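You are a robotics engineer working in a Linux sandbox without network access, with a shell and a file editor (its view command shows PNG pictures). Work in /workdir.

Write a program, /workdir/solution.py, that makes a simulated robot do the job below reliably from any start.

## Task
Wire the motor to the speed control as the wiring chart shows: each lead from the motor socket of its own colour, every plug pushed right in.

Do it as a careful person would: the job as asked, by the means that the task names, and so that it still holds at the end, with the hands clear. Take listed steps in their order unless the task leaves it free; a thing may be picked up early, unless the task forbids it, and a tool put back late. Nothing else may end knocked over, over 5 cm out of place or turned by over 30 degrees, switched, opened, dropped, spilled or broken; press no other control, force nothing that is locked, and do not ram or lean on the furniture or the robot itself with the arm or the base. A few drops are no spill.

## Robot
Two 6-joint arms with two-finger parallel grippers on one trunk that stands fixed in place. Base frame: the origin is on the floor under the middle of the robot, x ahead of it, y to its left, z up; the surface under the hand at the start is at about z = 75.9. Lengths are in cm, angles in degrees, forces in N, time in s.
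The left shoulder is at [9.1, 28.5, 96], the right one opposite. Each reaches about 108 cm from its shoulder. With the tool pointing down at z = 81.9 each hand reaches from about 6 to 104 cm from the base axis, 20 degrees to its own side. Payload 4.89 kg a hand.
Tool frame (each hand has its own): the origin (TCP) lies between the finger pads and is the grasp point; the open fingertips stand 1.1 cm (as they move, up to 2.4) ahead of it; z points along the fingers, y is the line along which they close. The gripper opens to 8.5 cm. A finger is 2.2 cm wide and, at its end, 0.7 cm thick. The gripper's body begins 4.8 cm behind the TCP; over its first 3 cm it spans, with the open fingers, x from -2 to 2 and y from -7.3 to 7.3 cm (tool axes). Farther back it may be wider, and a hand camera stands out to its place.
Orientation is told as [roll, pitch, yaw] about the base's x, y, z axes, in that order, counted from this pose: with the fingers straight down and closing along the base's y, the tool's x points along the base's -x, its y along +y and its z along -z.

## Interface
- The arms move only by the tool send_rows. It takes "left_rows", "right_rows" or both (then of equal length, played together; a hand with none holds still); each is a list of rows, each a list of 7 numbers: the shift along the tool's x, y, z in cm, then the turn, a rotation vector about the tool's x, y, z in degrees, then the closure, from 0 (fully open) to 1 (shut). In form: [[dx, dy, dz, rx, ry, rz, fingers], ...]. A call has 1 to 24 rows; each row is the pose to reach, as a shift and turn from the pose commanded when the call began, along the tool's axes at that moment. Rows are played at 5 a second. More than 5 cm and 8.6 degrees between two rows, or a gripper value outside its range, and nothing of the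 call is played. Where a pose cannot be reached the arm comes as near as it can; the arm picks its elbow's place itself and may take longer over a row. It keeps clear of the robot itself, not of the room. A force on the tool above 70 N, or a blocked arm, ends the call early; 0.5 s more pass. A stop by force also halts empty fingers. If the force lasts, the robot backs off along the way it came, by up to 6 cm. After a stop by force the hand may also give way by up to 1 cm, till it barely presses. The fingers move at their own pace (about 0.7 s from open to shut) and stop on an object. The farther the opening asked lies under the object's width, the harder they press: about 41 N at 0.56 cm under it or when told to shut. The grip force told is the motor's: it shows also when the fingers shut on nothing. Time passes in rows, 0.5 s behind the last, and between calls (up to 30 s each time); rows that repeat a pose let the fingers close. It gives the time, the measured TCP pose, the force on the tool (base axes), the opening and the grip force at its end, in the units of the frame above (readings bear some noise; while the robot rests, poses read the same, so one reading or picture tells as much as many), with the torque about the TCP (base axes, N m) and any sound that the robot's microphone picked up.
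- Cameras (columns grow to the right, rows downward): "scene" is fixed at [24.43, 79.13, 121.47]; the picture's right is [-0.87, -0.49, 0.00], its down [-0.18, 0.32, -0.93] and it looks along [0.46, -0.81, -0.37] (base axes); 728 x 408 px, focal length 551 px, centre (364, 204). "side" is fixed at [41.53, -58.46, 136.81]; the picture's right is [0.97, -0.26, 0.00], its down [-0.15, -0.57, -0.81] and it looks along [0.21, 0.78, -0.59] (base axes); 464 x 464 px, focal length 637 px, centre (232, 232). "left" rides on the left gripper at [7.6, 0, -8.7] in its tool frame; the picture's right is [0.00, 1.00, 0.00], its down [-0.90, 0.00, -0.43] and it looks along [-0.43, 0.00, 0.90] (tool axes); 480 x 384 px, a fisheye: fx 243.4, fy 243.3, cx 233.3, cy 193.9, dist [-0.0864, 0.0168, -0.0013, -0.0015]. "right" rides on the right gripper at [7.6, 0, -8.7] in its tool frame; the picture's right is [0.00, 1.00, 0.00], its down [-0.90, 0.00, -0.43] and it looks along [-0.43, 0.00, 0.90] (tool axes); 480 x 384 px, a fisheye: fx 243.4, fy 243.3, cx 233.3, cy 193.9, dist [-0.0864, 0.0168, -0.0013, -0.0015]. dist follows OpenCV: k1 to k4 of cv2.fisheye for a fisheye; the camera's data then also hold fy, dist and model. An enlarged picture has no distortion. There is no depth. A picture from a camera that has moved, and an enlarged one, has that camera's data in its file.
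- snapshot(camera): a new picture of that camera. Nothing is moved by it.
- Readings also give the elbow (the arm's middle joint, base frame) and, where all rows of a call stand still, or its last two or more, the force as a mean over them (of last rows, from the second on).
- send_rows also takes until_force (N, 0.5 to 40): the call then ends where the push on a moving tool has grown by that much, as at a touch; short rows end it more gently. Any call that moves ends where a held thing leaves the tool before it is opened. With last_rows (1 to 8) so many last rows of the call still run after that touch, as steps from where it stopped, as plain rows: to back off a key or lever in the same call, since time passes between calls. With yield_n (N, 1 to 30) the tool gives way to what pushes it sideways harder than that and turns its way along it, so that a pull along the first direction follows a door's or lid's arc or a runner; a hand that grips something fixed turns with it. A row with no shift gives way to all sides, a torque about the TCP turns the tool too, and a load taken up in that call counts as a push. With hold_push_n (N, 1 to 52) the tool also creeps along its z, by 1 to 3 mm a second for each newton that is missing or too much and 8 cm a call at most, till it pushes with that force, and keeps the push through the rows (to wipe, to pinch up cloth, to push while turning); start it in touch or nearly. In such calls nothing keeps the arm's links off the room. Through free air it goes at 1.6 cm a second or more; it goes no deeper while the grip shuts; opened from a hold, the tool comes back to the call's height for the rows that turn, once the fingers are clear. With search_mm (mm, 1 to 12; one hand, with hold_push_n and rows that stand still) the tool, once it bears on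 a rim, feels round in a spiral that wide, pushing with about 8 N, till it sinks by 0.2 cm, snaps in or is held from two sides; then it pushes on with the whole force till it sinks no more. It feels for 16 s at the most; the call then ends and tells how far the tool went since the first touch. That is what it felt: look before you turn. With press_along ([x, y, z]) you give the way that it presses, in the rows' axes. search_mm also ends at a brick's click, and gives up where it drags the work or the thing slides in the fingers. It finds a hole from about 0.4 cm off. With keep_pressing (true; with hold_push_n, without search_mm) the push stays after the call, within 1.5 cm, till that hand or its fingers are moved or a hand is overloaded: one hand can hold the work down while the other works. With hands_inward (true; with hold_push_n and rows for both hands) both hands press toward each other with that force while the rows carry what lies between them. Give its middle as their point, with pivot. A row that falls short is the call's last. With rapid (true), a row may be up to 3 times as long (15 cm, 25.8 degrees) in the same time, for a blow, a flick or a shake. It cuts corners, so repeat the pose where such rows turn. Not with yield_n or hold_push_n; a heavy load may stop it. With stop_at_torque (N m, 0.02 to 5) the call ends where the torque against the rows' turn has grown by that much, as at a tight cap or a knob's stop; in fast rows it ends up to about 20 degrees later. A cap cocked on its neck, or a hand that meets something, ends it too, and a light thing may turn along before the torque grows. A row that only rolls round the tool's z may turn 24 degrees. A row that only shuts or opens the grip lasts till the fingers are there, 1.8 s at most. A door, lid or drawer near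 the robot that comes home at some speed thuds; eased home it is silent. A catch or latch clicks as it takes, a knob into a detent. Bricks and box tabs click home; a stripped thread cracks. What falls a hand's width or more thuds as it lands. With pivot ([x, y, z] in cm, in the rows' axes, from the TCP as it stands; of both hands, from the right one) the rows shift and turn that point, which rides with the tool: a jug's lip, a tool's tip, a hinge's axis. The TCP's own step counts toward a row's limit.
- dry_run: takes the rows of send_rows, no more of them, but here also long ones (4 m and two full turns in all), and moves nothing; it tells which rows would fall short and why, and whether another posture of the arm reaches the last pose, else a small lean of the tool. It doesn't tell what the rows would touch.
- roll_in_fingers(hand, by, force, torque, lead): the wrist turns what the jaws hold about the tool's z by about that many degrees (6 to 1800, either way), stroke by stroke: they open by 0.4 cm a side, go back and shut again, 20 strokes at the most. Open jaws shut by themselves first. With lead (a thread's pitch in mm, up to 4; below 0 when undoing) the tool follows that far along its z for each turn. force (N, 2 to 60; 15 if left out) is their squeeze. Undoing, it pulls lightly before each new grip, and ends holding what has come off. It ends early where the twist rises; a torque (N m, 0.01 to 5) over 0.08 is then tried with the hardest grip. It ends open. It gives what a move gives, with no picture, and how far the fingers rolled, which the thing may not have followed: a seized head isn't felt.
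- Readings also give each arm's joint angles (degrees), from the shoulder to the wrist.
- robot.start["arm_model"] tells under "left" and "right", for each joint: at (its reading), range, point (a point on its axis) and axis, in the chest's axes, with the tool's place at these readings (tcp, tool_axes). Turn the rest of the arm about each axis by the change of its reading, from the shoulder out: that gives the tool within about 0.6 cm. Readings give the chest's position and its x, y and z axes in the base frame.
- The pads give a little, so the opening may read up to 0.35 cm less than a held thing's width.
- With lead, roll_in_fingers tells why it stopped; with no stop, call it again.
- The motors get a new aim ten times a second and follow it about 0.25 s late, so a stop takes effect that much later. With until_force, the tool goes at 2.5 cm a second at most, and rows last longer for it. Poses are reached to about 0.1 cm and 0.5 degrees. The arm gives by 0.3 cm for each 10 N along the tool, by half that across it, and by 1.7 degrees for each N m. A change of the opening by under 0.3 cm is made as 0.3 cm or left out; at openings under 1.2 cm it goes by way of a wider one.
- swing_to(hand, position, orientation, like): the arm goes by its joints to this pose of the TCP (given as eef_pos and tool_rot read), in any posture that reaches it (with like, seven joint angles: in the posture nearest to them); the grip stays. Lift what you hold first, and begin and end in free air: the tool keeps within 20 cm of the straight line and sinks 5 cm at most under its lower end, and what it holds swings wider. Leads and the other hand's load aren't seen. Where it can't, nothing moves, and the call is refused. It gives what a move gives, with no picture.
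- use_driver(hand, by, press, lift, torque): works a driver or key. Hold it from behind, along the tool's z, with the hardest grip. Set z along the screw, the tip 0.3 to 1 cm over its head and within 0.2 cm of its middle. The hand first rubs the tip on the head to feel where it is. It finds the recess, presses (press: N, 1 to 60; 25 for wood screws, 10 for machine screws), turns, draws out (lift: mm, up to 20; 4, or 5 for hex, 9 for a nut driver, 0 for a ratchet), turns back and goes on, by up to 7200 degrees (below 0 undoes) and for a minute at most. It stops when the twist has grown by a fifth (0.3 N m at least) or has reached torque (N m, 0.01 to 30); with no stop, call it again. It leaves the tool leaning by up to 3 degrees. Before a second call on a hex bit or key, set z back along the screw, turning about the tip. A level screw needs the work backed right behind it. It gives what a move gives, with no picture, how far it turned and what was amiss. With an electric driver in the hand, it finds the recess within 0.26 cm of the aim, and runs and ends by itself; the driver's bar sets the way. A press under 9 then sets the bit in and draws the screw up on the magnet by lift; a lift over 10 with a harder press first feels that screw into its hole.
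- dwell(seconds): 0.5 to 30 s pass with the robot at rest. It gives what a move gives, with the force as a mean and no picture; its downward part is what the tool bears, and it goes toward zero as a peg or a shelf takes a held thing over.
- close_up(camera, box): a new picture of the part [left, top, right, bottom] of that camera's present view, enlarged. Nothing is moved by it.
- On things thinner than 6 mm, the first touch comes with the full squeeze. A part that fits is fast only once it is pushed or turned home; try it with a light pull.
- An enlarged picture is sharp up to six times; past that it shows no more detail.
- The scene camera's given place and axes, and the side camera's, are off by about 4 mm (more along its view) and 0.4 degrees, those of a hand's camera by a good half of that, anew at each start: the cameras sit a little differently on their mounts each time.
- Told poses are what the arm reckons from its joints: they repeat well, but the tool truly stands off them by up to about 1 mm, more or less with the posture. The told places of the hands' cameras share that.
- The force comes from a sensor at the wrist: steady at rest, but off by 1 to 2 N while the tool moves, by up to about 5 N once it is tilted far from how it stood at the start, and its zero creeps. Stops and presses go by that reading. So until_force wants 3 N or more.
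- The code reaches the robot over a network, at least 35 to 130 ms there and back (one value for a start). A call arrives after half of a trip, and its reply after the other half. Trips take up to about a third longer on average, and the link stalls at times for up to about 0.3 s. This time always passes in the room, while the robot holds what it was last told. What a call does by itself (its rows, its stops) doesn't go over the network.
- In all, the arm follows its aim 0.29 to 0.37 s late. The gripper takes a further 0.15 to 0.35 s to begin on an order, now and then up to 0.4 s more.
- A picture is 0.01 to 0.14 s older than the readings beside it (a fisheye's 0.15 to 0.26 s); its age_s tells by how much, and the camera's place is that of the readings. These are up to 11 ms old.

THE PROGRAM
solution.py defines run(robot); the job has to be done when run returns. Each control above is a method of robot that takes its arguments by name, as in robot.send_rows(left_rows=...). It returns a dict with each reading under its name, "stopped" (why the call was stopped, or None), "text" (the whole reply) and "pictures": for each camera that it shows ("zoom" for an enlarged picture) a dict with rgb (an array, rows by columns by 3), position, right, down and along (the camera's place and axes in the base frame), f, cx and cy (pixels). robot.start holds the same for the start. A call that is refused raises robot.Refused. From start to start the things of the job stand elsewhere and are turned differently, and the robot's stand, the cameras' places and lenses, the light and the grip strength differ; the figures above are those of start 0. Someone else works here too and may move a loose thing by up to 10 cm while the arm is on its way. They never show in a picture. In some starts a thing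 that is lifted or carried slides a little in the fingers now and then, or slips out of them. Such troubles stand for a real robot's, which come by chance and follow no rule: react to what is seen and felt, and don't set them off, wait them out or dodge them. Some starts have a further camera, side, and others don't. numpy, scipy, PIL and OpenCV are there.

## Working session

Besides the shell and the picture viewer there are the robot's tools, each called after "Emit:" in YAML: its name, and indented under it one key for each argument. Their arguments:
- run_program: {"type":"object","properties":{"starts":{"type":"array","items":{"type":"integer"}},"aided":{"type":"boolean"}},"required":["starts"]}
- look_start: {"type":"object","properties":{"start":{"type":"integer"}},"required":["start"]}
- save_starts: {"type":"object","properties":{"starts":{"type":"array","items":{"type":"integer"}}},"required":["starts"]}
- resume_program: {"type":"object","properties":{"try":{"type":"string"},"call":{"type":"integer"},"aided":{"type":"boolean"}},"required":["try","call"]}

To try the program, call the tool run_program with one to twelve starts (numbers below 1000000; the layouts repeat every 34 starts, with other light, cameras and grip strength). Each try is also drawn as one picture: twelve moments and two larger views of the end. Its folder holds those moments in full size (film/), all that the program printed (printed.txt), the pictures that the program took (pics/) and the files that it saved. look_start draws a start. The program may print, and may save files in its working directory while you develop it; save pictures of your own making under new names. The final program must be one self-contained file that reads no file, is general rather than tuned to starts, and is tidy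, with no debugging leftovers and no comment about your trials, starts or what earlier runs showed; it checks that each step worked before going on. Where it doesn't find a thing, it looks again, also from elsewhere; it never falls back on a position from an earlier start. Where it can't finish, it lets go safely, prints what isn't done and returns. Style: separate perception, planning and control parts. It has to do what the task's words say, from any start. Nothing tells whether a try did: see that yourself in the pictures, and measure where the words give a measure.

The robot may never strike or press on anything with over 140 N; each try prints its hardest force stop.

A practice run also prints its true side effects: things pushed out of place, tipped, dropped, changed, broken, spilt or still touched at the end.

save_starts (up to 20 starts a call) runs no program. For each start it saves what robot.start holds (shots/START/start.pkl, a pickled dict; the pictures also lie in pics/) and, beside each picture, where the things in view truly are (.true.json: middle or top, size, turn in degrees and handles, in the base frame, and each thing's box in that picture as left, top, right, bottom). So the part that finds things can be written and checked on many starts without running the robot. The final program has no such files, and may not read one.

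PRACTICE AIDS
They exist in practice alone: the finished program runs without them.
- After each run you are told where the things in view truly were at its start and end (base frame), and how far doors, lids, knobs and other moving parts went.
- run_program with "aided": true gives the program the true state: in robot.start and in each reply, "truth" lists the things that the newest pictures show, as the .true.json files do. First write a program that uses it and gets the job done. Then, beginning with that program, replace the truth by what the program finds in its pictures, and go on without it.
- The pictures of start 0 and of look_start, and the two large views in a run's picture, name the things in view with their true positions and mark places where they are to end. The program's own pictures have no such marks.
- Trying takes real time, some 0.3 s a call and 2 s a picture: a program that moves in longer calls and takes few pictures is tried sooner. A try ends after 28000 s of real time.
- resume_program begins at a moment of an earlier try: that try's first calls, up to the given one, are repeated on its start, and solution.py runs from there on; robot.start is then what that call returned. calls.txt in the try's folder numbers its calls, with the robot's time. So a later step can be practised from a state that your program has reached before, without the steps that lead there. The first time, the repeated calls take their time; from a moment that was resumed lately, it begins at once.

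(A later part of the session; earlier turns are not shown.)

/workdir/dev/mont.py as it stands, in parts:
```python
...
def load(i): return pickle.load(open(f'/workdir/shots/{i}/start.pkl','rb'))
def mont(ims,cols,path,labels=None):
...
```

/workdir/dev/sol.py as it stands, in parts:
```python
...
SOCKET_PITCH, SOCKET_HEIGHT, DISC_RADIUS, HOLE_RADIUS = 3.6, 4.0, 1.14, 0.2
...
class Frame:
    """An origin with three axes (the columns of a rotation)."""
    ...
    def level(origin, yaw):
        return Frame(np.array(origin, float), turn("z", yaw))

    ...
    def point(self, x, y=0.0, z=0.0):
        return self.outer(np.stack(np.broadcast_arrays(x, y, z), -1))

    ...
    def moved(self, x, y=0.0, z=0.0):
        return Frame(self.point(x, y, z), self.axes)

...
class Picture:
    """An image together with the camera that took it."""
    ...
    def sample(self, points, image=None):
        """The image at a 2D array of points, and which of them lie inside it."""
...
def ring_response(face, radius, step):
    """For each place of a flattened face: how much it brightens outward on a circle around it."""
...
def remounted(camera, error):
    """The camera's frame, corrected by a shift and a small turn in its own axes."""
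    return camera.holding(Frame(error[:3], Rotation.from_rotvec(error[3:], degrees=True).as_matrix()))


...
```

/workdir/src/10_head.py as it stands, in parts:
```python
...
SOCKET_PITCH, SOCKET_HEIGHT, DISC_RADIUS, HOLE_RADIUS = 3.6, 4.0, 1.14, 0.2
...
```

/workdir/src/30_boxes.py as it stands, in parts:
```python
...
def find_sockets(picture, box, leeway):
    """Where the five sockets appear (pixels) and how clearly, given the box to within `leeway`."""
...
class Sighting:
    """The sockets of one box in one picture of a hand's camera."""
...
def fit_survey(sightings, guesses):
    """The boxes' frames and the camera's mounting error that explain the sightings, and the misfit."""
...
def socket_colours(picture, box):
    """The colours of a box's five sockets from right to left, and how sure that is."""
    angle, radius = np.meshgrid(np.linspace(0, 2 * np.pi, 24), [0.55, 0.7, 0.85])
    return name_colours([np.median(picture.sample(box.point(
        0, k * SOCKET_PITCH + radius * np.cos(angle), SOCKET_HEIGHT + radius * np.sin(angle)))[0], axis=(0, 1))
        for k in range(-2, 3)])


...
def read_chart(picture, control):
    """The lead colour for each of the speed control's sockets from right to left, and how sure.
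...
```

```bash
cd /workdir && cat src/10_head.py src/20_picture.py src/30_boxes.py
```

```text
"""Wire the motor to the speed control with five patch leads, as the wiring chart shows.

Lengths are in cm, angles in degrees, forces in N. The file has three parts:
perception (pictures in, places out), planning (places in, poses out) and control
(everything that talks to the robot).
"""
import itertools
from dataclasses import dataclass, field

import cv2
import numpy as np
from scipy import ndimage
from scipy.optimize import least_squares, linear_sum_assignment
from scipy.spatial.transform import Rotation

COLOURS = ("red", "blue", "yellow", "black", "white")
BENCH_Z = 75.9

# The two boxes.
BOX_HALF_WIDTH, BOX_DEPTH, BOX_HEIGHT = 9.3, 7.2, 7.1
SOCKET_PITCH, SOCKET_HEIGHT, DISC_RADIUS, HOLE_RADIUS = 3.6, 4.0, 1.14, 0.2
CHART_PITCH, CHART_SETBACK = 3.44, 3.75

# A plug, measured from the middle of its body; the pin points forward.
BODY_HALF_LENGTH, BODY_HALF_WIDTH, PIN_LENGTH, SLEEVE_LENGTH = 1.5, 0.65, 1.4, 1.0
CORD_RADIUS, CORD_LENGTH = 0.2, 36.0

UP = np.array([0.0, 0.0, 1.0])


# ======================================================================================
# Geometry
# ======================================================================================

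def turn(axis, degrees):
    return Rotation.from_euler(axis, degrees, degrees=True).as_matrix()


def wrap(degrees):
    return (degrees + 180.0) % 360.0 - 180.0


def heading(vector):
    return float(np.degrees(np.arctan2(vector[1], vector[0])))


@dataclass
class Frame:
    """An origin with three axes (the columns of a rotation)."""
    origin: np.ndarray
    axes: np.ndarray

    @staticmethod
    def level(origin, yaw):
        return Frame(np.array(origin, float), turn("z", yaw))

    @property
    def yaw(self):
        return heading(self.axes[:, 0])

    def point(self, x, y=0.0, z=0.0):
        return self.outer(np.stack(np.broadcast_arrays(x, y, z), -1))

    def outer(self, local):
        return self.origin + np.asarray(local) @ self.axes.T

    def inner(self, points):
        return (np.asarray(points) - self.origin) @ self.axes

    def shifted(self, shift):
        return Frame(self.origin + shift, self.axes)

    def moved(self, x, y=0.0, z=0.0):
        return Frame(self.point(x, y, z), self.axes)

    def holding(self, local):
        """The frame that is given as `local` in this one."""
        return Frame(self.outer(local.origin), self.axes @ local.axes)

    def relative(self, other):
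        """`other` as seen from this frame."""
        return Frame(self.inner(other.origin), self.axes.T @ other.axes)

    def inverse(self):
        return Frame(-self.origin @ self.axes, self.axes.T)


# ======================================================================================
# Perception
# ======================================================================================

class Picture:
    """An image together with the camera that took it."""

    def __init__(self, data):
        self.rgb = np.asarray(data["rgb"], np.float32)
        self.frame = Frame(np.array(data["position"], float),
                           np.column_stack([data["right"], data["down"], data["along"]]))
        self.focal = np.array([data["f"], data.get("fy", data["f"])])
        self.centre = np.array([data["cx"], data["cy"]]) - 0.5
        self.dist = data["dist"] if data.get("model") == "fisheye" else None

    def pixels(self, local):
        """Where points that are given in the camera's own frame appear."""
        across, depth = local[..., :2], local[..., 2:]
        if self.dist is None:
            return self.centre + self.focal * across / np.maximum(depth, 1e-3)
        radius = np.maximum(np.linalg.norm(across, axis=-1, keepdims=True), 1e-9)
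        angle = np.minimum(np.arctan2(radius, depth), 1.4)
        bent = angle * (1 + sum(k * angle ** (2 * i + 2) for i, k in enumerate(self.dist)))
        return self.centre + self.focal * across / radius * bent

    def project(self, points):
        return self.pixels(self.frame.inner(points))

    def sample(self, points, image=None):
        """The image at a 2D array of points, and which of them lie inside it."""
        at = self.project(points).astype(np.float32)
        height, width = self.rgb.shape[:2]
        inside = (at >= 0).all(-1) & (at <= [width - 1, height - 1]).all(-1)
        at = np.clip(at, -2, max(height, width) + 1)
        return cv2.remap(self.rgb if image is None else image, at[..., 0], at[..., 1],
                         cv2.INTER_LINEAR, borderMode=cv2.BORDER_REPLICATE), inside


def ramp(value, low, high):
    return np.clip((value - low) / (high - low), 0.0, 1.0)


def hues(rgb):
    """How red, blue and yellow each pixel is, from 0 to 1."""
    r, g, b = rgb[..., 0], rgb[..., 1], rgb[..., 2]
    top = rgb.max(-1) + 0.04 * rgb.max()
    return {"red": ramp((r - np.maximum(g, b) - np.maximum(g - b, 0)) / top, 0.15, 0.4),
            "blue": ramp((b - np.maximum(r, 0.5 * (r + g))) / top, 0.12, 0.35),
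            "yellow": ramp((np.minimum(r, g) - b - 0.5 * np.abs(r - g)) / top, 0.13, 0.33)}


def name_colours(samples):
    """Names five colour samples, each differently; also gives the worst fit, from 0 to 1."""
    samples = np.asarray(samples, float)
    brightest = samples[samples.min(1).argmax()]
    balanced = samples / np.maximum(brightest, 1.0)
    fit = hues(balanced)
    fit["black"] = 1 - ramp(balanced.max(1), 0.3, 0.6)
    fit["white"] = ramp(balanced.min(1), 0.6, 0.95)
    table = np.column_stack([fit[colour] for colour in COLOURS])
    rows, columns = linear_sum_assignment(-table)
    return [COLOURS[c] for c in columns], float(table[rows, columns].min())


def find_chart(picture):
    """The speed control's frame, found by the row of colour patches on its top, or None.

    A box's frame stands on the bench under its middle socket; x points into the box.
    """
    step, top_z = 0.3, BENCH_Z + BOX_HEIGHT
    x, y = np.meshgrid(np.arange(-20, 125, step), np.arange(-115, 115, step), indexing="ij")
    ground = np.dstack([x, y, np.full_like(x, top_z)])
    flat, inside = picture.sample(ground)
    blobs = []
    for colour, strength in hues(flat).items():
        mask = ndimage.binary_opening((strength > 0.6) & inside, np.ones((4, 4)))
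        _, _, stats, middles = cv2.connectedComponentsWithStats(mask.astype(np.uint8))
        areas = stats[:, cv2.CC_STAT_AREA] * step ** 2
        blobs.append([ground[0, 0, :2] + step * m[::-1] for m in middles[(areas > 2.5) & (areas < 10)]])
    best, best_fit = None, 0.4
    for trio in itertools.product(*blobs):
        trio = np.array(trio)
        if np.ptp(trio, axis=0).max() > 5 * CHART_PITCH:
            continue
        for places in itertools.permutations(range(-2, 3), 3):
            design = np.column_stack([np.ones(3), places])
            middle, stride = np.linalg.lstsq(design, trio, rcond=None)[0]
            miss = np.abs(design @ [middle, stride] - trio).max()
            miss += abs(np.linalg.norm(stride) - CHART_PITCH)
            chart = Frame.level([*middle, top_z], heading(stride) - 90)
            if miss > 0.6 or chart.axes[:, 0] @ chart.origin < 0:
                continue
            fit = name_colours(chart_patches(picture, chart))[1] - 0.5 * miss
            edge, _ = picture.sample(chart.point([[-1.0], [0.0], [1.0]], np.linspace(-8, 8, 33), 0))
            if fit > best_fit and np.percentile(edge.min(-1), 90) > 60:
                best, best_fit = chart.moved(-CHART_SETBACK, 0, -BOX_HEIGHT), fit
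    return best


def chart_patches(picture, chart):
    """The colours of the chart's five patches, from right to left."""
    x, y = np.meshgrid(np.linspace(-0.6, 0.6, 7), np.linspace(-0.7, 0.7, 7))
    return [np.median(picture.sample(chart.point(x, y + k * CHART_PITCH))[0], axis=(0, 1))
            for k in range(-2, 3)]


def find_motor_box(picture, control):
    """The motor's terminal box, which stands in line with the speed control, or None."""
    step = 0.2
    y, z = np.meshgrid(np.arange(-50, 50, step), np.arange(2.4, 5.7, step))
    face, inside = picture.sample(control.point(0, y, z))
    face = cv2.blur(face, (6, 6))
    strength = {colour: value * inside for colour, value in hues(face).items()}
    stride = round(SOCKET_PITCH / step)
    row = lambda image: np.stack([np.roll(image, -k * stride, 1) for k in range(-2, 3)])
    score = sum(row(value).max(0) for value in strength.values())
    score -= 0.5 * np.maximum(row(sum(strength.values())).sum(0) - 3, 0)
    score[:, np.abs(y[0]) < 2 * BOX_HALF_WIDTH] = 0
    discs = row(face)
    fits = np.zeros_like(score)
    for i, j in zip(*np.nonzero(score > 2.0)):
        fits[i, j] = score[i, j] * name_colours(discs[:, i, j])[1]
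    fits = cv2.blur(fits, (5, 5))
    if fits.max() < 0.8:
        return None
    return control.moved(0, y.flat[fits.argmax()])


def socket_points(box):
    return box.point(0, SOCKET_PITCH * np.arange(-2, 3), SOCKET_HEIGHT)


def ring_response(face, radius, step):
    """For each place of a flattened face: how much it brightens outward on a circle around it."""
    grey = cv2.GaussianBlur(np.log(face.mean(-1) + 20), (0, 0), 0.05 / step)
    dy, dx = np.gradient(grey, step)
    damp = 1 / (np.hypot(dx, dy) + 0.4)
    half = int(radius / step) + 4
    v, u = np.mgrid[-half:half + 1, -half:half + 1] * step
    distance = np.maximum(np.hypot(u, v), 1e-6)
    ring = np.exp(-0.5 * ((distance - radius) / 0.04) ** 2)
    ring /= ring.sum() * distance
    return cv2.filter2D(dx * damp, -1, ring * u) + cv2.filter2D(dy * damp, -1, ring * v)


def peak(score):
    """The row and column of a score's maximum, to a fraction of a cell, and the maximum."""
    index = np.array(np.unravel_index(score.argmax(), score.shape))
    place = index.astype(float)
    for axis, unit in enumerate(np.eye(score.ndim, dtype=int)):
        if 0 < index[axis] < score.shape[axis] - 1:
            low, top, high = (score[tuple(index + k * unit)] for k in (-1, 0, 1))
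            place[axis] += 0.5 * (high - low) / max(2 * top - low - high, 1e-9)
    return place, float(score.max())


def find_sockets(picture, box, leeway):
    """Where the five sockets appear (pixels) and how clearly, given the box to within `leeway`."""
    step = 0.04
    y, z = np.meshgrid(np.arange(-275, 276) * step, SOCKET_HEIGHT + np.arange(-90, 91) * step)
    face, inside = picture.sample(box.point(0, y, z))
    response = (ring_response(face, DISC_RADIUS, step)
                + 0.4 * ring_response(face, HOLE_RADIUS, step)) * inside
    stride, far, near = round(SOCKET_PITCH / step), round(leeway / step), round(0.35 / step)
    tolerant = ndimage.maximum_filter(response, near)
    total = sum(np.roll(tolerant, k * stride, 1) for k in range(-2, 3))
    total = cv2.blur(total, (near, near))[90 - far:91 + far, 275 - far:276 + far]
    row, column = np.round(peak(total)[0]).astype(int) + [90 - far, 275 - far]
    pixels, clarity = [], []
    for k in range(-2, 3):
        top, left = row - near, column + k * stride - near
        (i, j), value = peak(response[top:top + 2 * near + 1, left:left + 2 * near + 1])
        pixels.append(picture.project(box.point(0, y[0, 0] + (left + j) * step, z[0, 0] + (top + i) * step)))
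        clarity.append(value)
    return np.array(pixels), np.array(clarity)


@dataclass
class Sighting:
    """The sockets of one box in one picture of a hand's camera."""
    box: str
    picture: Picture
    told: Frame
    pixels: np.ndarray
    clear: np.ndarray


def remounted(camera, error):
    """The camera's frame, corrected by a shift and a small turn in its own axes."""
    return camera.holding(Frame(error[:3], Rotation.from_rotvec(error[3:], degrees=True).as_matrix()))


def fit_survey(sightings, guesses):
    """The boxes' frames and the camera's mounting error that explain the sightings, and the misfit."""
    names = sorted({s.box for s in sightings})

    def unpack(values):
        boxes = {name: Frame.level([x, y, BENCH_Z + values[6]], yaw)
                 for name, (x, y, yaw) in zip(names, values[7:].reshape(-1, 3))}
        return boxes, values[:6]

    def misses(values):
        boxes, error = unpack(values)
        return np.concatenate([
            ((s.picture.pixels(remounted(s.told, error).inner(socket_points(boxes[s.box]))) - s.pixels)
             / s.picture.focal)[s.clear].ravel() for s in sightings])

    spread = np.array([0.25, 0.25, 0.3, 0.25, 0.25, 0.25, 0.08])
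    start = np.concatenate([np.zeros(7)] + [[*guesses[n].origin[:2], guesses[n].yaw] for n in names])
    values = least_squares(lambda v: np.concatenate([misses(v) / 0.001, v[:7] / spread]), start,
                           loss="soft_l1", f_scale=2.0).x
    return *unpack(values), float(np.sqrt(np.mean(misses(values) ** 2)))


def socket_colours(picture, box):
    """The colours of a box's five sockets from right to left, and how sure that is."""
    angle, radius = np.meshgrid(np.linspace(0, 2 * np.pi, 24), [0.55, 0.7, 0.85])
    return name_colours([np.median(picture.sample(box.point(
        0, k * SOCKET_PITCH + radius * np.cos(angle), SOCKET_HEIGHT + radius * np.sin(angle)))[0], axis=(0, 1))
        for k in range(-2, 3)])


def lettering(picture, points):
    """A printed word, cut to its outline and scaled to a standard size."""
    grey = cv2.GaussianBlur(picture.sample(points)[0].mean(-1), (0, 0), 1.0)
    ink = np.maximum(1 - grey / np.percentile(grey, 85, axis=1, keepdims=True), 0)
    labels, _ = ndimage.label(ink > 0.45 * ink.max())
    middle = labels[labels.shape[0] * 2 // 5:labels.shape[0] * 3 // 5]
    rows, columns = np.nonzero(np.isin(labels, middle[middle > 0]) if middle.any() else labels >= 0)
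    word = cv2.resize(ink[rows.min():rows.max() + 1, columns.min():columns.max() + 1], (48, 14),
                      interpolation=cv2.INTER_AREA)
    word = cv2.GaussianBlur(word, (0, 0), 1.0)
    word -= word.mean()
    return word.ravel() / max(np.linalg.norm(word), 1e-6)


def read_chart(picture, control):
    """The lead colour for each of the speed control's sockets from right to left, and how sure.

    Each colour patch has a terminal's name printed under it, which is matched with
    the names printed over the sockets.
    """
    colours, sureness = name_colours(chart_patches(picture, control.moved(CHART_SETBACK, 0, BOX_HEIGHT)))
    across, up = np.meshgrid(np.arange(1.6, -1.6, -0.04), np.arange(0.62, -0.62, -0.04))
    on_chart = [lettering(picture, control.point(0.85 + up, k * CHART_PITCH + across, BOX_HEIGHT))
                for k in range(-2, 3)]
    on_face = [lettering(picture, control.point(0, k * SOCKET_PITCH + across, 5.92 + up))
               for k in range(-2, 3)]
    likeness = np.array(on_face) @ np.array(on_chart).T
    sockets, patches = linear_sum_assignment(-likeness)
    return [colours[p] for p in patches], min(sureness, float(likeness[sockets, patches].min()))
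```

```bash
cd /workdir && cat src/50_reach.py src/70_arm.py dev/log.py dev/collect1.py dev/build.py dev/show.py dev/truth.py dev/mont.py
```

```text
# ======================================================================================
# Planning
# ======================================================================================
# A hand's frame lies at the TCP with x forward (away from the camera), y left and z up
# when the fingers point down, so it is level with a plug that it holds.

TOOL_IN_HAND = np.diag([-1.0, 1.0, -1.0])
CAMERA_BEHIND, CAMERA_ABOVE = 7.6, 8.7
FINGER_REACH, FINGER_HALF_WIDTH, FULL_OPENING = 2.4, 1.1, 8.53


class Reach:
    """Which hand poses an arm can take with its elbow up."""

    def __init__(self, model, chest):
        points, axes = np.array(model["point"]), np.array(model["axis"])
        self.shoulder = chest.outer(points[0])
        self.span = sum(np.linalg.norm(np.cross(points[i + 1] - points[i], axes[1]))
                        for i in (2, 3))
        self.wrist_link = (points[6] - points[5]) @ axes[5]
        wrist = points[5] + self.wrist_link * axes[5]
        self.wrist_link = abs(self.wrist_link)
        self.hand_link = np.linalg.norm(wrist - model["tcp"])
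        self.offset = (wrist - points[0]) @ axes[1]

    def _arm_plane(self, hand):
        wrist = hand.point(0, 0, self.hand_link) - self.shoulder
        radius = max(np.hypot(*wrist[:2]), abs(self.offset) + 1e-3)
        return wrist, turn("z", heading(wrist) - np.degrees(np.arcsin(self.offset / radius)))

    def margin(self, hand):
        """By how much the pose stays clear of the stretched and of the folded arm."""
        wrist, plane = self._arm_plane(hand)
        link = np.cross(plane[:, 1], hand.axes[:, 2])
        joint = (wrist - self.wrist_link * link / np.linalg.norm(link)) @ plane
        distance = np.hypot(joint[0], joint[2])
        return min(self.span - 1.5 - distance, distance - 17.0, joint[0] - 2.0)

    def twist(self, hand):
        """The angle of the last joint, which has about half a turn each way."""
        return wrap(hand.yaw - heading(self._arm_plane(hand)[1][:, 0]))

    def allows(self, hand):
        return self.margin(hand) > 0 and abs(self.twist(hand)) < 170


def camera_over(point, height, yaw):
    """The hand pose that puts its camera straight over a point of the bench."""
    return Frame.level([*point[:2], BENCH_Z + height], yaw).moved(CAMERA_BEHIND, 0, -CAMERA_ABOVE)


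def survey_poses(box):
    """Three views of a box's face from different sides; together they show the camera's offset."""
    return [Frame.level(box.point(-13.5 - 0.07 * abs(yaw), -0.17 * yaw, 23.0), box.yaw + yaw)
            .moved(CAMERA_BEHIND, 0, -CAMERA_ABOVE) for yaw in (0, -35, 35)]


# ======================================================================================
# Control
# ======================================================================================

class Arm:
    """One arm with its gripper and camera."""

    def __init__(self, robot, side):
        self.robot, self.side, self.reading = robot, side, robot.start
        chest = Frame(np.array(robot.start["chest position"]), np.array(robot.start["chest axes"]).T)
        self.reach = Reach(robot.start["arm_model"][side], chest)
        self.lens = Picture(robot.start["pictures"][side])
        self.mount = self.pose.relative(self.lens.frame)
        self.mount_error = np.zeros(6)
        self.closure = 1 - min(self.opening / FULL_OPENING, 1.0)
        self.boxes = {}

    @property
    def pose(self):
        return Frame(np.array(self.reading[self.side + "_eef_pos"]),
                     turn("xyz", self.reading[self.side + "_tool_rot"]))

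    @property
    def force(self):
        return np.array(self.reading[self.side + "_wrist_force"])

    @property
    def opening(self):
        return self.reading[self.side + "_grip_width"]

    def heard(self, sound):
        return any(line.startswith("heard") and sound in line for line in self.reading["text"].splitlines())

    def _steps(self, start, goal, step):
        """Poses from start to goal; the wrist turns the way that its range allows."""
        yaw = wrap(goal.yaw - start.yaw)
        twist = self.reach.twist(goal) - self.reach.twist(start)
        yaw += 360 * round((twist - yaw) / 360)
        lean = turn("z", -start.yaw) @ start.axes
        change = Rotation.from_matrix(lean.T @ turn("z", -goal.yaw) @ goal.axes).as_rotvec()
        angle = abs(yaw) + np.degrees(np.linalg.norm(change))
        count = int(max(np.linalg.norm(goal.origin - start.origin) / step, angle / 7.5)) + 1
        return [Frame(start.origin + t * (goal.origin - start.origin),
                      turn("z", start.yaw + t * yaw) @ lean @ Rotation.from_rotvec(t * change).as_matrix())
                for t in np.arange(1, count + 1) / count]

    def _path(self, goals, step):
        path = [self.pose]
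        for goal in goals:
            path += self._steps(path[-1], goal, step)
        return path

    def _rows(self, start, poses):
        local = [start.relative(pose) for pose in poses]
        return {self.side + "_rows": [
            [*(TOOL_IN_HAND @ p.origin).tolist(),
             *(TOOL_IN_HAND @ Rotation.from_matrix(p.axes).as_rotvec(degrees=True)).tolist(),
             float(self.closure)] for p in local]}

    def move(self, *goals, step=3.5, settle=0, **options):
        """Goes through the poses, `step` cm a row; tells whether nothing stopped it."""
        path = self._path(goals, step)
        path += [path[-1]] * settle
        for first in range(0, len(path) - 1, 22):
            self.reading = self.robot.send_rows(**self._rows(path[first], path[first + 1:first + 23]), **options)
            if self.reading["stopped"]:
                return False
        return True

    def go(self, *goals, **options):
        """Like move, through free air; tells whether the hand got there."""
        return self.move(*goals, **options) and self.is_at(goals[-1])

    def is_at(self, goal):
        miss = self.pose.relative(goal)
        return np.linalg.norm(miss.origin) < 0.5 and Rotation.from_matrix(miss.axes).magnitude() < 0.04

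    def open_to(self, opening):
        """Sets the opening that the fingers take with the next move."""
        self.closure = 1 - opening / FULL_OPENING

    def grip(self, opening):
        self.open_to(opening)
        self.move(self.pose, settle=2)

    def look(self, points):
        """An enlarged picture that shows these points, with the camera's corrected place."""
        local = self.pose.holding(self.mount).inner(np.reshape(points, (-1, 3)))
        slopes = np.clip(local[:, :2] / np.maximum(local[:, 2:], 1.0), -1.3, 1.3)
        low, high = slopes.min(0), slopes.max(0)
        corners = self.lens.pixels(np.array([[x, y, 1.0] for x in (low[0], high[0]) for y in (low[1], high[1])]))
        size = self.lens.rgb.shape[1::-1]
        top_left = np.clip(corners.min(0), 0, np.subtract(size, 40))
        bottom_right = np.clip(corners.max(0), top_left + 40, size)
        box = [int(round(v)) for v in (*top_left, *bottom_right)]
        picture = Picture(self.robot.close_up(camera=self.side, box=box)["pictures"]["zoom"])
        picture.told = picture.frame
        picture.frame = remounted(picture.told, self.mount_error)
        return picture


import pickle as _pk, sys as _sys, time as _time
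_N=[0]
_look=Arm.look
def _look2(self,points):
    p=_look(self,points); tag=_sys._getframe(1).f_code.co_name
    d=dict(rgb=p.rgb.astype(np.uint8),origin=p.frame.origin,axes=p.frame.axes,told=(p.told.origin,p.told.axes),focal=p.focal,centre=p.centre,hand=(self.pose.origin,self.pose.axes),side=self.side,
           boxes={k:(b.origin,b.axes) for k,b in self.boxes.items()},points=np.array(points),note=dict(getattr(self,'note',{})),t=self.reading.get('t'),opening=self.opening)
    _pk.dump(d,open('%03d_%s.pkl'%(_N[0],tag),'wb')); _N[0]+=1
    return p
Arm.look=_look2
def corners(f,xs,ys,zs): return f.outer(list(itertools.product(xs,ys,zs)))
def run(robot):
    arms={s:Arm(robot,s) for s in ('left','right')}
    S=robot.start['pictures']
    cand=[find_chart(Picture(S[c])) for c in ('side','scene') if c in S]
    control=[c for c in cand if c is not None][0]
    best=lambda box: max(arms.values(),key=lambda a:min(a.reach.margin(box.moved(-2,y,6)) for y in(-8,8)))
    a=best(control); o=[x for x in arms.values() if x is not a][0]
    b=best(control.moved(0,-23))
    if b is a: print('park',o.go(Frame.level([38,38 if o.side=='left' else -38,106],0)))
    a.open_to(8.5)
    print(a.go(camera_over(control.point(-19,-3),36,control.yaw),settle=2))
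    p=a.look(corners(control,[-10,8],[-32,26],[0,7]))
    c2=find_chart(p); print('chart',control.origin,control.yaw,c2 and (c2.origin,c2.yaw)); control=c2 or control
    motor=find_motor_box(p,control); print('motor',motor and control.inner(motor.origin))
    motor=motor or control.moved(0,-23)
    guess={'control':control,'motor':motor}; sight={'left':[],'right':[]}
    for name,arm in (('control',a),('motor',b)):
        for pose in survey_poses(guess[name]):
            ok=arm.go(pose,settle=2)
            p=arm.look(corners(guess[name],[0,5.5],[-10,10],[2,7]))
            px,cl=find_sockets(p,guess[name],1.5); print(name,ok,np.round(cl,2))
            sight[arm.side].append(Sighting(name,p,p.told,px,cl>0.3))
        arm.boxes,arm.mount_error,mis=fit_survey(sight[arm.side],guess)
        print(arm.side,{k:(np.round(v.origin,2),round(v.yaw,2)) for k,v in arm.boxes.items()},np.round(arm.mount_error,2),mis)
        box=arm.boxes[name]; s=1 if name=='control' else -1
        print(arm.go(camera_over(box.point(-14,s*11),33,box.yaw),settle=2))
        arm.note={'kind':'over'}
        arm.look(corners(box,[-21,3],[s*11-23,s*11+23],[0]))
        T=robot.snapshot(camera='side')['truth']; T=T['things'] if isinstance(T,dict) else T
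        T=[t for t in T if 'plug' in t['name'] and (control.inner(t['centre'])[1]>-11)==(s>0)]
        T.sort(key=lambda t:-control.inner(t['centre'])[0])
        for t in T:
            if t['name'][0]=='y' and s>0 or t['name'][0]=='r' and s<0: continue
            pose=camera_over(t['centre'],22,box.yaw+s*90)
            if not arm.reach.allows(pose): print('no reach',t['name'],arm.reach.margin(pose)); continue
            arm.open_to(2.4); ok=arm.go(pose,settle=2)
            if not ok: print('short',t['name'],arm.reach.margin(pose),arm.reading['text'][-300:])
            arm.note={'kind':'top','colour':t['name'].split()[0],'centre':t['centre']}
            arm.look(corners(Frame.level(t['centre'],box.yaw),[-6.5,6.5],[-6.5,6.5],[0]))
        arm.note={}; arm.open_to(8.5)
        arm.go(camera_over(box.point(-14,s*11),33,box.yaw))
import glob,sys
t=''.join(open(f).read() for f in sorted(glob.glob('/workdir/src/*.py'))).rstrip()+'\n'
open('/workdir/dev/sol.py','w').write(t)
for f in sys.argv[1:]: t+='\n\n'+open(f).read()
open('/workdir/solution.py','w').write(t)
import sys,pickle,glob,cv2,numpy as np
sys.path.insert(0,'/workdir/dev')
from mont import mont
# show.py run cols scale names...
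run=sys.argv[1]; cols=int(sys.argv[2]); sc=float(sys.argv[3])
ims=[];lab=[]
for n in sys.argv[4:]:
    for f in sorted(glob.glob(f'{run}/{n}')):
        if f.endswith('.pkl'):
            im=list(pickle.load(open(f,'rb'))['pictures'].values())[0]['rgb']
        else: im=cv2.imread(f)[...,::-1]
        ims.append(cv2.resize(im,None,fx=sc,fy=sc,interpolation=cv2.INTER_AREA if sc<1 else cv2.INTER_CUBIC)); lab.append(f.split('/')[-1][:-4])
mont(ims,cols,'/workdir/v/a.png',lab)
import json,glob,pickle,numpy as np
def things(i):
    d={}
    for f in glob.glob(f'/workdir/shots/{i}/pics/*.true.json'):
        for t in json.load(open(f))['things']: d[(t['name'],tuple(t['centre']))]=t
    return d
def bench(i):
    c=pickle.load(open('/workdir/dev/charts.pkl','rb'))[i]['side']
    yaw=round(c[1]/45)*45
    o=c[0].copy()
    if yaw==0: o[0]=round((o[0]-0.3-77.5)/5)*5+77.5; o[1]=round((o[1]-19.5)/5)*5+19.5
    else: o[:2]-=0.5*np.array([np.cos(np.radians(yaw)),np.sin(np.radians(yaw))])
    return o,yaw
import pickle,sys,cv2,numpy as np
def load(i): return pickle.load(open(f'/workdir/shots/{i}/start.pkl','rb'))
def mont(ims,cols,path,labels=None):
    h=max(i.shape[0] for i in ims); w=max(i.shape[1] for i in ims)
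    rows=(len(ims)+cols-1)//cols
    out=np.zeros((rows*h,cols*w,3),np.uint8)
    for k,im in enumerate(ims):
        if im.ndim==2: im=np.dstack([im]*3)
        r,c=divmod(k,cols); out[r*h:r*h+im.shape[0],c*w:c*w+im.shape[1]]=im
        if labels: cv2.putText(out,str(labels[k]),(c*w+5,r*h+20),0,0.6,(255,0,255),2)
    cv2.imwrite(path,out[...,::-1])
```

```bash
cd /workdir && cat > dev/show.py <<'EOF'
import sys,pickle,glob,cv2,numpy as np
sys.path.insert(0,'/workdir/dev')
from mont import mont
# show.py run cols scale names...
run=sys.argv[1]; cols=int(sys.argv[2]); sc=float(sys.argv[3])
ims=[];lab=[]
for n in sys.argv[4:]:
    for f in sorted(glob.glob(f'{run}/{n}')):
        if f.endswith('.pkl'):
            d=pickle.load(open(f,'rb'))
            im=d['rgb'] if 'rgb' in d else list(d['pictures'].values())[0]['rgb']
        else: im=cv2.imread(f)[...,::-1]
        ims.append(cv2.resize(im,None,fx=sc,fy=sc,interpolation=cv2.INTER_AREA if sc<1 else cv2.INTER_CUBIC)); lab.append(f.split('/')[-1][:-4])
mont(ims,cols,'/workdir/v/a.png',lab)
EOF
ls runs/009_start4 runs/009_start0; cat runs/009_start4/printed.txt; python3 dev/show.py runs/009_start4 4 0.9 '00[0-4]_*.pkl' '009*.pkl' '01[01]*.pkl'
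```

```text
runs/009_start0:
000_run.pkl
001_run.pkl
002_run.pkl
003_run.pkl
004_run.pkl
005_run.pkl
006_run.pkl
007_run.pkl
008_run.pkl
009_run.pkl
010_run.pkl
011_run.pkl
012_run.pkl
013_run.pkl
014_run.pkl
015_run.pkl
016_run.pkl
calls.txt
film
film.png
pics
printed.txt
solution.py

runs/009_start4:
000_run.pkl
001_run.pkl
002_run.pkl
003_run.pkl
004_run.pkl
005_run.pkl
006_run.pkl
007_run.pkl
008_run.pkl
009_run.pkl
010_run.pkl
011_run.pkl
012_run.pkl
013_run.pkl
014_run.pkl
015_run.pkl
016_run.pkl
calls.txt
film
film.png
pics
printed.txt
solution.py
park True
True
chart [ 61.90451088 -41.89037083  75.9       ] -45.03054145740209 (array([ 62.18723846, -41.60946068,  75.9       ]), -45.00000000000001)
motor [-3.91350062e-15 -2.40000000e+01  0.00000000e+00]
control True [0.33 0.38 0.29 0.43 0.32]
control True [0.41 0.4  0.26 0.37 0.35]
control True [0.49 0.38 0.34 0.35 0.42]
right {'control': (array([ 61.19, -39.26,  75.91]), -35.95)} [-0.14 -1.85 -0.1   2.25 -0.04 -7.61] 0.008663824839558281
True
motor True [0.22 0.37 0.27 0.05 0.04]
motor True [0.43 0.35 0.36 0.25 0.25]
motor True [0.44 0.28 0.27 0.23 0.04]
right {'control': (array([ 61.13, -39.22,  75.91]), -35.76), 'motor': (array([ 44.32, -57.34,  75.91]), -42.96)} [ 0.04 -2.21 -0.15  1.67 -0.58 -7.73] 0.013933602500375392
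True
```

View /workdir/v/a.png

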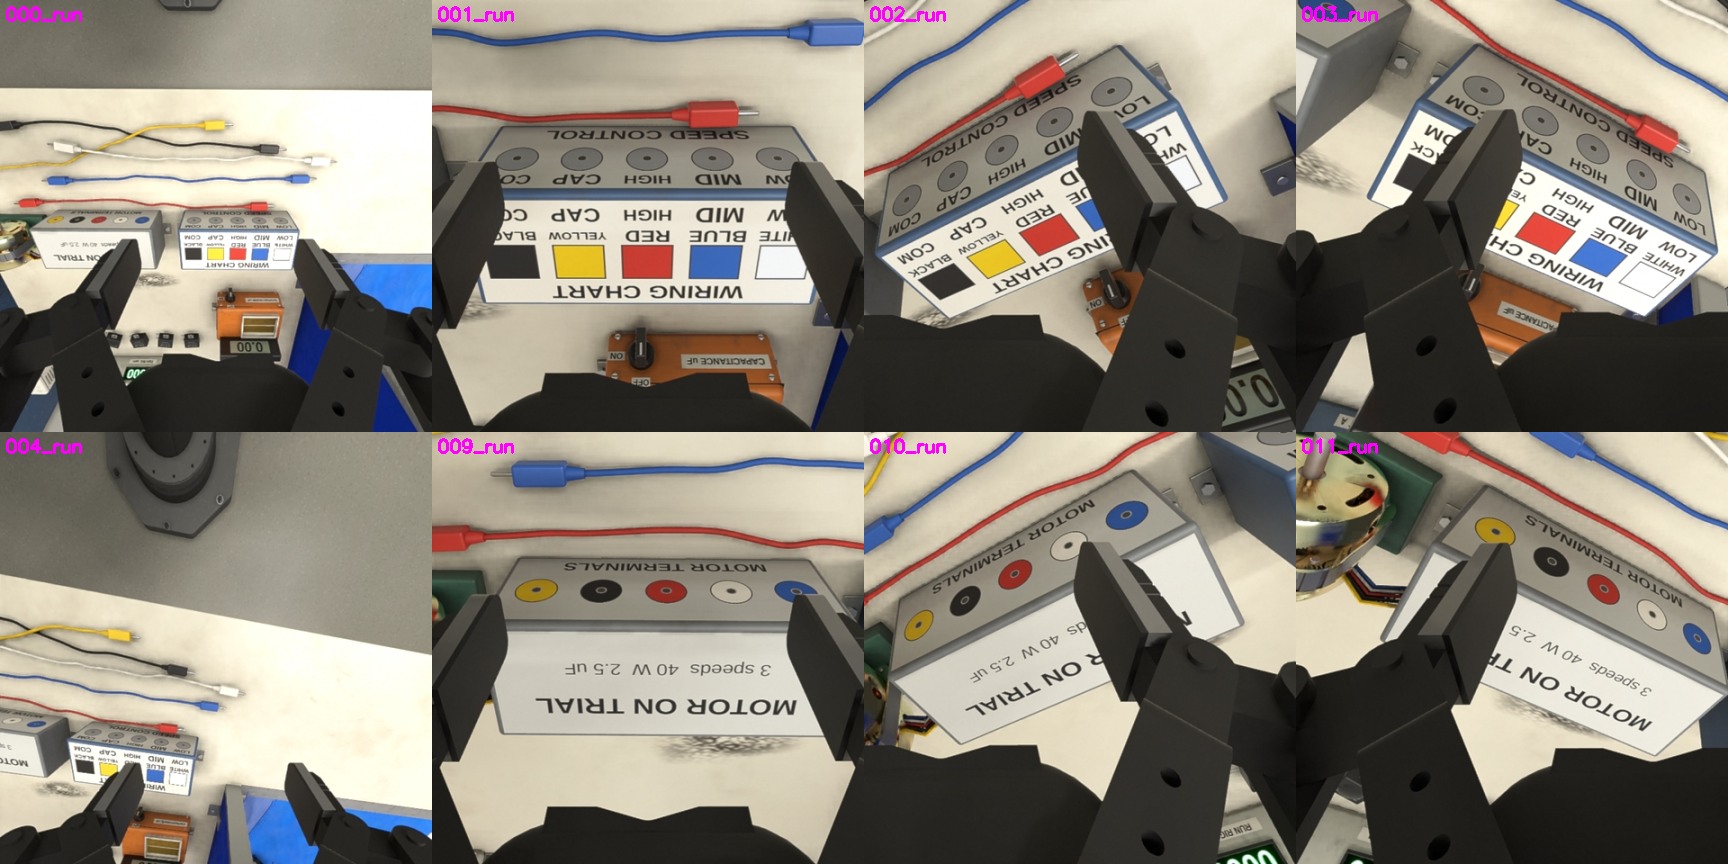

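```bash
cd /workdir && cat > dev/lp.py <<'EOF'
import sys,pickle,glob,cv2,numpy as np,importlib
sys.path.insert(0,'/workdir/dev')
import sol
from sol import *
from mont import mont,load
def lp(f):
    d=pickle.load(open(f,'rb'))
    p=Picture.__new__(Picture); p.rgb=d['rgb'].astype(np.float32); p.frame=Frame(d['origin'],d['axes']); p.told=Frame(*d['told']); p.focal=d['focal']; p.centre=d['centre']; p.dist=None
    p.hand=Frame(*d['hand']); p.d=d; p.boxes={k:Frame(*v) for k,v in d['boxes'].items()}
    return p
def u8(x): return np.clip(x,0,255).astype(np.uint8)
EOF
python3 dev/build.py; cat > /tmp/t.py <<'EOF'
import sys; sys.path.insert(0,'/workdir/dev')
from lp import *
c=Frame.level([62.187,-41.609,75.9],-45); m=c.moved(0,-24)
ims=[]
for i,b in ((1,c),(2,c),(3,c),(9,m),(10,m),(11,m)):
    p=lp('runs/009_start4/%03d_run.pkl'%i); p.frame=p.told
    step=.04
    y, z = np.meshgrid(np.arange(-275, 276) * step, SOCKET_HEIGHT + np.arange(-90, 91) * step)
    face,_=p.sample(b.point(0,y,z))
    r=ring_response(face,DISC_RADIUS,step)
    ims+= [u8(face[::-1,::-1]),u8(128+200*r[::-1,::-1])]
mont(ims,2,'v/a.png')
EOF
python3 /tmp/t.py
```

```text
(no output)
```

View /workdir/v/a.png

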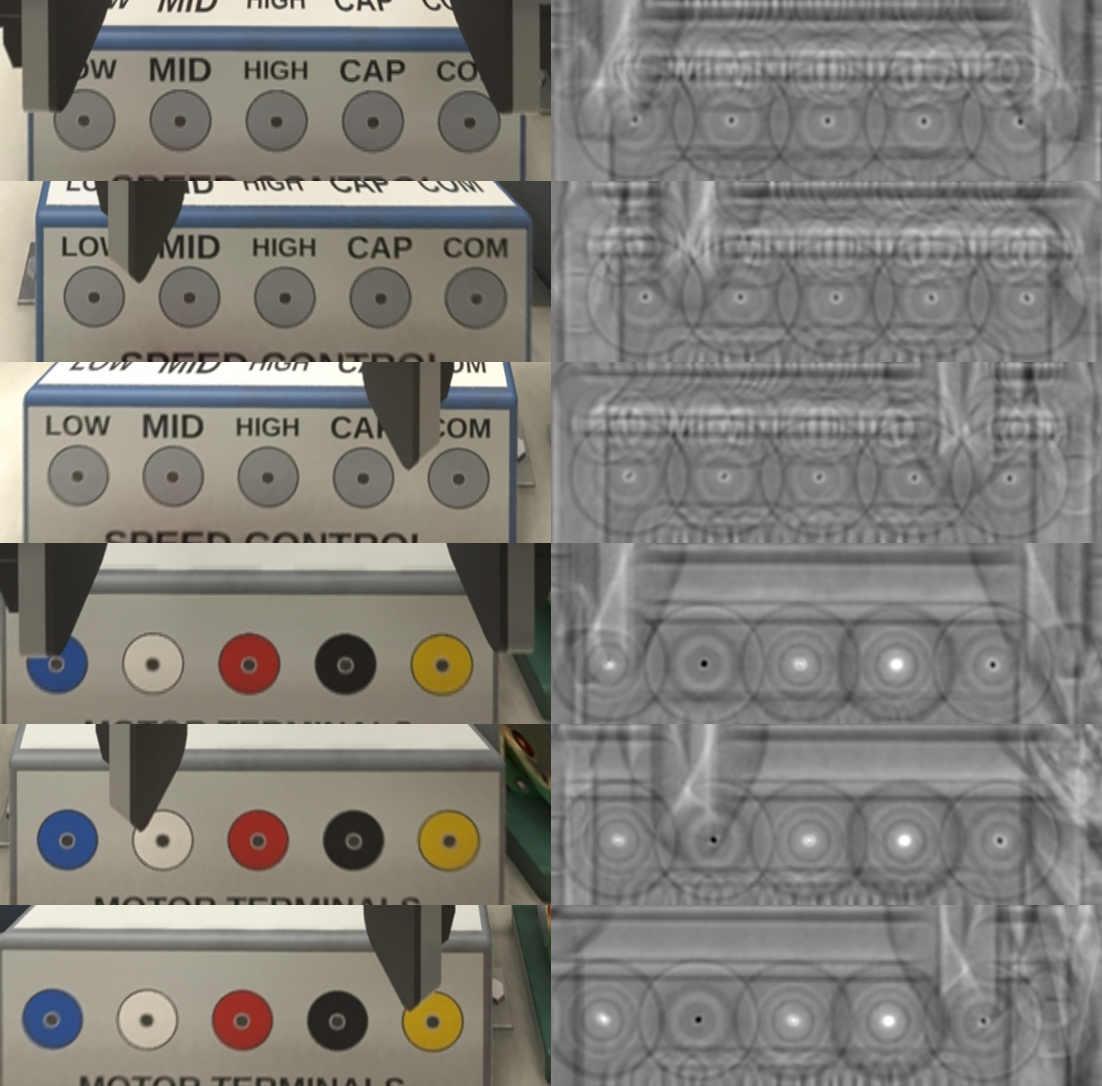

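```bash
cd /workdir && python3 - <<'EOF'
import re
s=open('src/30_boxes.py').read()
a=s.index('def ring_response'); b=s.index('def peak')
s=s[:a]+'''def edge_field(flat, step):
    """A flattened picture's edges as complex numbers that point to the bright side, up to 1 long."""
    grey = cv2.GaussianBlur(np.log(flat.mean(-1) + 20), (0, 0), 0.04 / step)
    dy, dx = np.gradient(grey, step)
    return (dx + 1j * dy) / (np.hypot(dx, dy) + 0.5)


def ring_response(edges, radius, width, step, order):
    """For each place, how well edges follow a circle round it; order 2 takes either side as bright."""
    half = int((radius + 2.5 * width) / step) + 1
    v, u = np.mgrid[-half:half + 1, -half:half + 1] * step
    ring = np.exp(-0.5 * ((np.hypot(u, v) - radius) / width) ** 2)
    ring = ring / ring.sum() * np.exp(1j * order * np.arctan2(v, u))
    edges = edges ** order
    return cv2.filter2D(edges.real, -1, ring.real) + cv2.filter2D(edges.imag, -1, ring.imag)


'''+s[b:]
s=s.replace('''    response = (ring_response(face, DISC_RADIUS, step)
                + 0.4 * ring_response(face, HOLE_RADIUS, step)) * inside
''','''    edges = edge_field(face, step) * inside
    response = ring_response(edges, DISC_RADIUS, 0.07, step, 2) + ring_response(edges, HOLE_RADIUS, 0.03, step, 1)
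''')
open('src/30_boxes.py','w').write(s)
s=open('src/10_head.py').read()
s=s.replace('3.6, 4.0, 1.14, 0.2','3.6, 4.0, 1.18, 0.2')
open('src/10_head.py','w').write(s)
EOF
python3 dev/build.py; cat > /tmp/t.py <<'EOF'
import sys; sys.path.insert(0,'/workdir/dev')
from lp import *
for run,c,off,sp in (('runs/009_start4',Frame.level([62.187,-41.609,75.9],-45),-24,False),('runs/009_start0',Frame.level([77.7,19.5,75.9],0),-23,True)):
    m=c.moved(0,off); S=[]
    for i,n in ((1,'control'),(2,'control'),(3,'control'),(9,'motor'),(10,'motor'),(11,'motor')):
        g={'control':c,'motor':m}
        p=lp(run+'/%03d_run.pkl'%i); p.frame=p.told
        px,cl=find_sockets(p,g[n],1.5); print(n,np.round(cl,2))
        S.append(Sighting(n,p,p.told,px,cl>0.6))
        if i==1: print(read_chart(p,c))
        if i==9: print(socket_colours(p,m))
    for T in (S[:3],S[3:])+(() if sp else (S,)):
        B,e,mis=fit_survey(T,g); print({k:(np.round(v.origin,2),round(v.yaw,2)) for k,v in B.items()},np.round(e,2),mis)
import pickle
C=pickle.load(open('dev/charts.pkl','rb'))
for i in range(24):
    print(i,{k:(None if v is None else (np.round(v[0][:2],1).tolist(),round(v[1]))) for k,v in C[i].items()})
EOF
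python3 /tmp/t.py
```

```text
control [0.17 1.37 1.38 1.38 1.26]
(['yellow', 'red', 'blue', 'black', 'white'], -0.14408954977989197)
control [0.49 1.37 1.4  1.41 1.42]
control [0.87 1.41 1.39 1.38 1.36]
motor [1.33 1.5  1.39 1.41 0.26]
(['blue', 'yellow', 'black', 'white', 'red'], 0.0)
motor [1.33 1.49 1.4  1.35 0.33]
motor [1.27 1.51 1.38 1.42 0.49]
{'control': (array([ 61.58, -40.98,  75.9 ]), -45.21)} [ 0.13  0.02  0.01  0.14 -0.21  0.02] 0.0007689461870765013
{'motor': (array([ 45.32, -57.27,  75.9 ]), -44.97)} [-0.01  0.04  0.06  0.08  0.06 -0.19] 0.0003634307365474894
{'control': (array([ 61.59, -40.99,  75.9 ]), -45.07), 'motor': (array([ 45.32, -57.26,  75.9 ]), -45.05)} [ 0.08  0.06  0.03  0.18 -0.12 -0.1 ] 0.0007924796093730825
control [1.23 1.18 1.27 1.32 1.31]
(['yellow', 'black', 'red', 'blue', 'white'], -0.3770574927330017)
control [0.78 1.24 1.28 1.33 1.37]
control [1.32 1.33 1.35 1.35 1.26]
motor [1.47 1.46 1.47 1.49 1.33]
(['yellow', 'black', 'red', 'white', 'blue'], 1.0)
motor [1.45 1.4  1.45 1.5  1.47]
motor [1.42 1.52 1.49 1.52 1.47]
{'control': (array([77.47, 19.52, 75.89]), -0.08)} [ 0.07 -0.05 -0.23 -0.08 -0.06 -0.01] 0.0002861145162390898
{'motor': (array([77.48, -3.52, 75.92]), -0.01)} [-0.28  0.1   0.34  0.   -0.25  0.  ] 0.0001503318343131821
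0 {'scene': ([77.9, 19.7], -1), 'right': ([78.2, 20.7], -1), 'side': ([78.1, 19.1], -1)}
1 {'scene': ([83.3, 13.7], 1), 'side': ([83.3, 14.4], -1)}
2 {'scene': ([78.9, 18.6], 1), 'side': ([78.3, 19.7], 1)}
3 {'scene': ([72.5, 20.6], -1), 'right': ([73.5, 19.4], 0), 'left': ([73.0, 23.3], 0), 'side': ([73.2, 19.6], 0)}
4 {'scene': ([62.3, -41.0], -45), 'right': ([62.3, -41.7], -45), 'left': ([59.7, -43.8], -45), 'side': ([61.9, -41.9], -45)}
5 {'scene': ([78.5, 9.5], 1), 'right': ([78.6, 9.8], -1), 'side': ([78.0, 9.3], 1)}
6 {'scene': ([77.0, 4.9], 0), 'left': ([78.3, 4.2], 0), 'side': ([77.8, 4.9], 0)}
7 {'scene': ([88.5, 9.9], 1), 'side': ([88.5, 9.9], 0)}
8 {'scene': ([82.1, 5.4], 0), 'side': ([83.4, 4.2], 1)}
9 {'scene': ([60.1, 31.2], 45), 'right': ([49.0, 56.6], 44), 'left': ([48.5, 55.5], 45), 'side': ([48.0, 54.8], 45)}
10 {'scene': ([81.7, -0.6], 0), 'side': ([83.8, -0.7], 0)}
11 {'scene': ([82.9, 4.1], 0), 'right': ([83.5, 4.8], 0), 'left': ([82.7, 4.5], -1), 'side': ([83.5, 4.4], 0)}
12 {'scene': ([79.2, 13.8], 0), 'right': ([78.4, 14.5], 0), 'left': ([78.4, 14.5], -1), 'side': ([78.0, 14.7], 1)}
13 {'scene': ([90.0, 0.9], 0), 'right': ([88.4, -0.5], -1), 'left': ([88.6, -0.5], 0), 'side': ([88.3, 0.1], 0)}
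14 {'scene': ([88.2, 12.2], 1), 'right': ([80.2, -14.6], 0), 'left': ([88.4, 9.6], 0), 'side': ([88.6, 9.8], 0)}
15 {'scene': ([77.2, 9.1], 0), 'right': ([78.1, 9.4], 0), 'left': ([78.0, 9.2], 0), 'side': ([77.9, 9.5], -1)}
16 {'scene': ([88.0, 8.8], 0), 'right': ([87.9, 9.4], 1), 'left': ([87.9, 9.2], 1), 'side': ([88.3, 9.8], 0)}
17 {'scene': ([84.4, 0.8], 1), 'left': ([83.5, 4.5], 0), 'side': ([83.2, 4.7], 0)}
18 {'scene': ([77.4, 9.5], 1), 'side': ([78.1, 9.5], 0)}
19 {'scene': ([48.4, 54.4], 45), 'side': ([48.8, 55.2], 46)}
20 {'scene': ([83.4, 19.5], 0), 'side': ([82.9, 19.6], 0)}
21 {'scene': ([78.8, -1.0], 0), 'right': ([78.0, -1.1], 0), 'side': ([78.3, -0.6], 1)}
22 {'scene': ([82.6, 1.3], -2), 'right': ([83.4, -0.8], -1), 'left': ([83.1, -0.6], 1), 'side': ([83.5, -0.1], 0)}
23 {'scene': ([82.9, 14.7], 0), 'right': ([82.7, 14.4], 0), 'side': ([83.3, 14.2], 0)}
```

```bash
cd /workdir && cat > /tmp/t.py <<'EOF'
import sys; sys.path.insert(0,'/workdir/dev')
from lp import *
run='runs/009_start0'; c=Frame.level([77.47,19.52,75.9],-0.08); e=np.array([ 0.07,-0.05,-0.23,-0.08,-0.06,-0.01])
P=[lp(run+'/%03d_run.pkl'%i) for i in (1,2,3,4,0)]
for p in P: p.frame=remounted(p.told,e)
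step=0.04
x,y=np.meshgrid(np.arange(9,-2,-step),np.arange(11,-11,-step),indexing='ij')
for h in np.arange(6.8,7.8,0.1):
    F=[p.sample(c.point(x,y,h))[0].mean(-1)[60:230,190:330] for p in P]
    print(round(h,1),[round(np.corrcoef(F[0].ravel(),f.ravel())[0,1],2) for f in F[1:]])
ims=[]
for p in P[:4]:
    im=u8(p.sample(c.point(x,y,7.2))[0]).copy()
    for k in range(-1,9): cv2.line(im,(0,int((9-k)/step)),(20,int((9-k)/step)),(255,0,255),1)
    ims.append(im)
mont(ims,2,'v/a.png')
EOF
python3 /tmp/t.py
```

```text
6.8 [np.float64(0.89), np.float64(0.34), np.float64(0.51), np.float64(0.89)]
6.9 [np.float64(0.95), np.float64(0.36), np.float64(0.52), np.float64(0.9)]
7.0 [np.float64(0.99), np.float64(0.37), np.float64(0.52), np.float64(0.91)]
7.1 [np.float64(0.98), np.float64(0.36), np.float64(0.51), np.float64(0.9)]
7.2 [np.float64(0.92), np.float64(0.32), np.float64(0.49), np.float64(0.88)]
7.3 [np.float64(0.81), np.float64(0.27), np.float64(0.46), np.float64(0.85)]
7.4 [np.float64(0.69), np.float64(0.21), np.float64(0.42), np.float64(0.8)]
7.5 [np.float64(0.59), np.float64(0.16), np.float64(0.39), np.float64(0.75)]
7.6 [np.float64(0.52), np.float64(0.12), np.float64(0.35), np.float64(0.69)]
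7.7 [np.float64(0.49), np.float64(0.11), np.float64(0.3), np.float64(0.62)]
```

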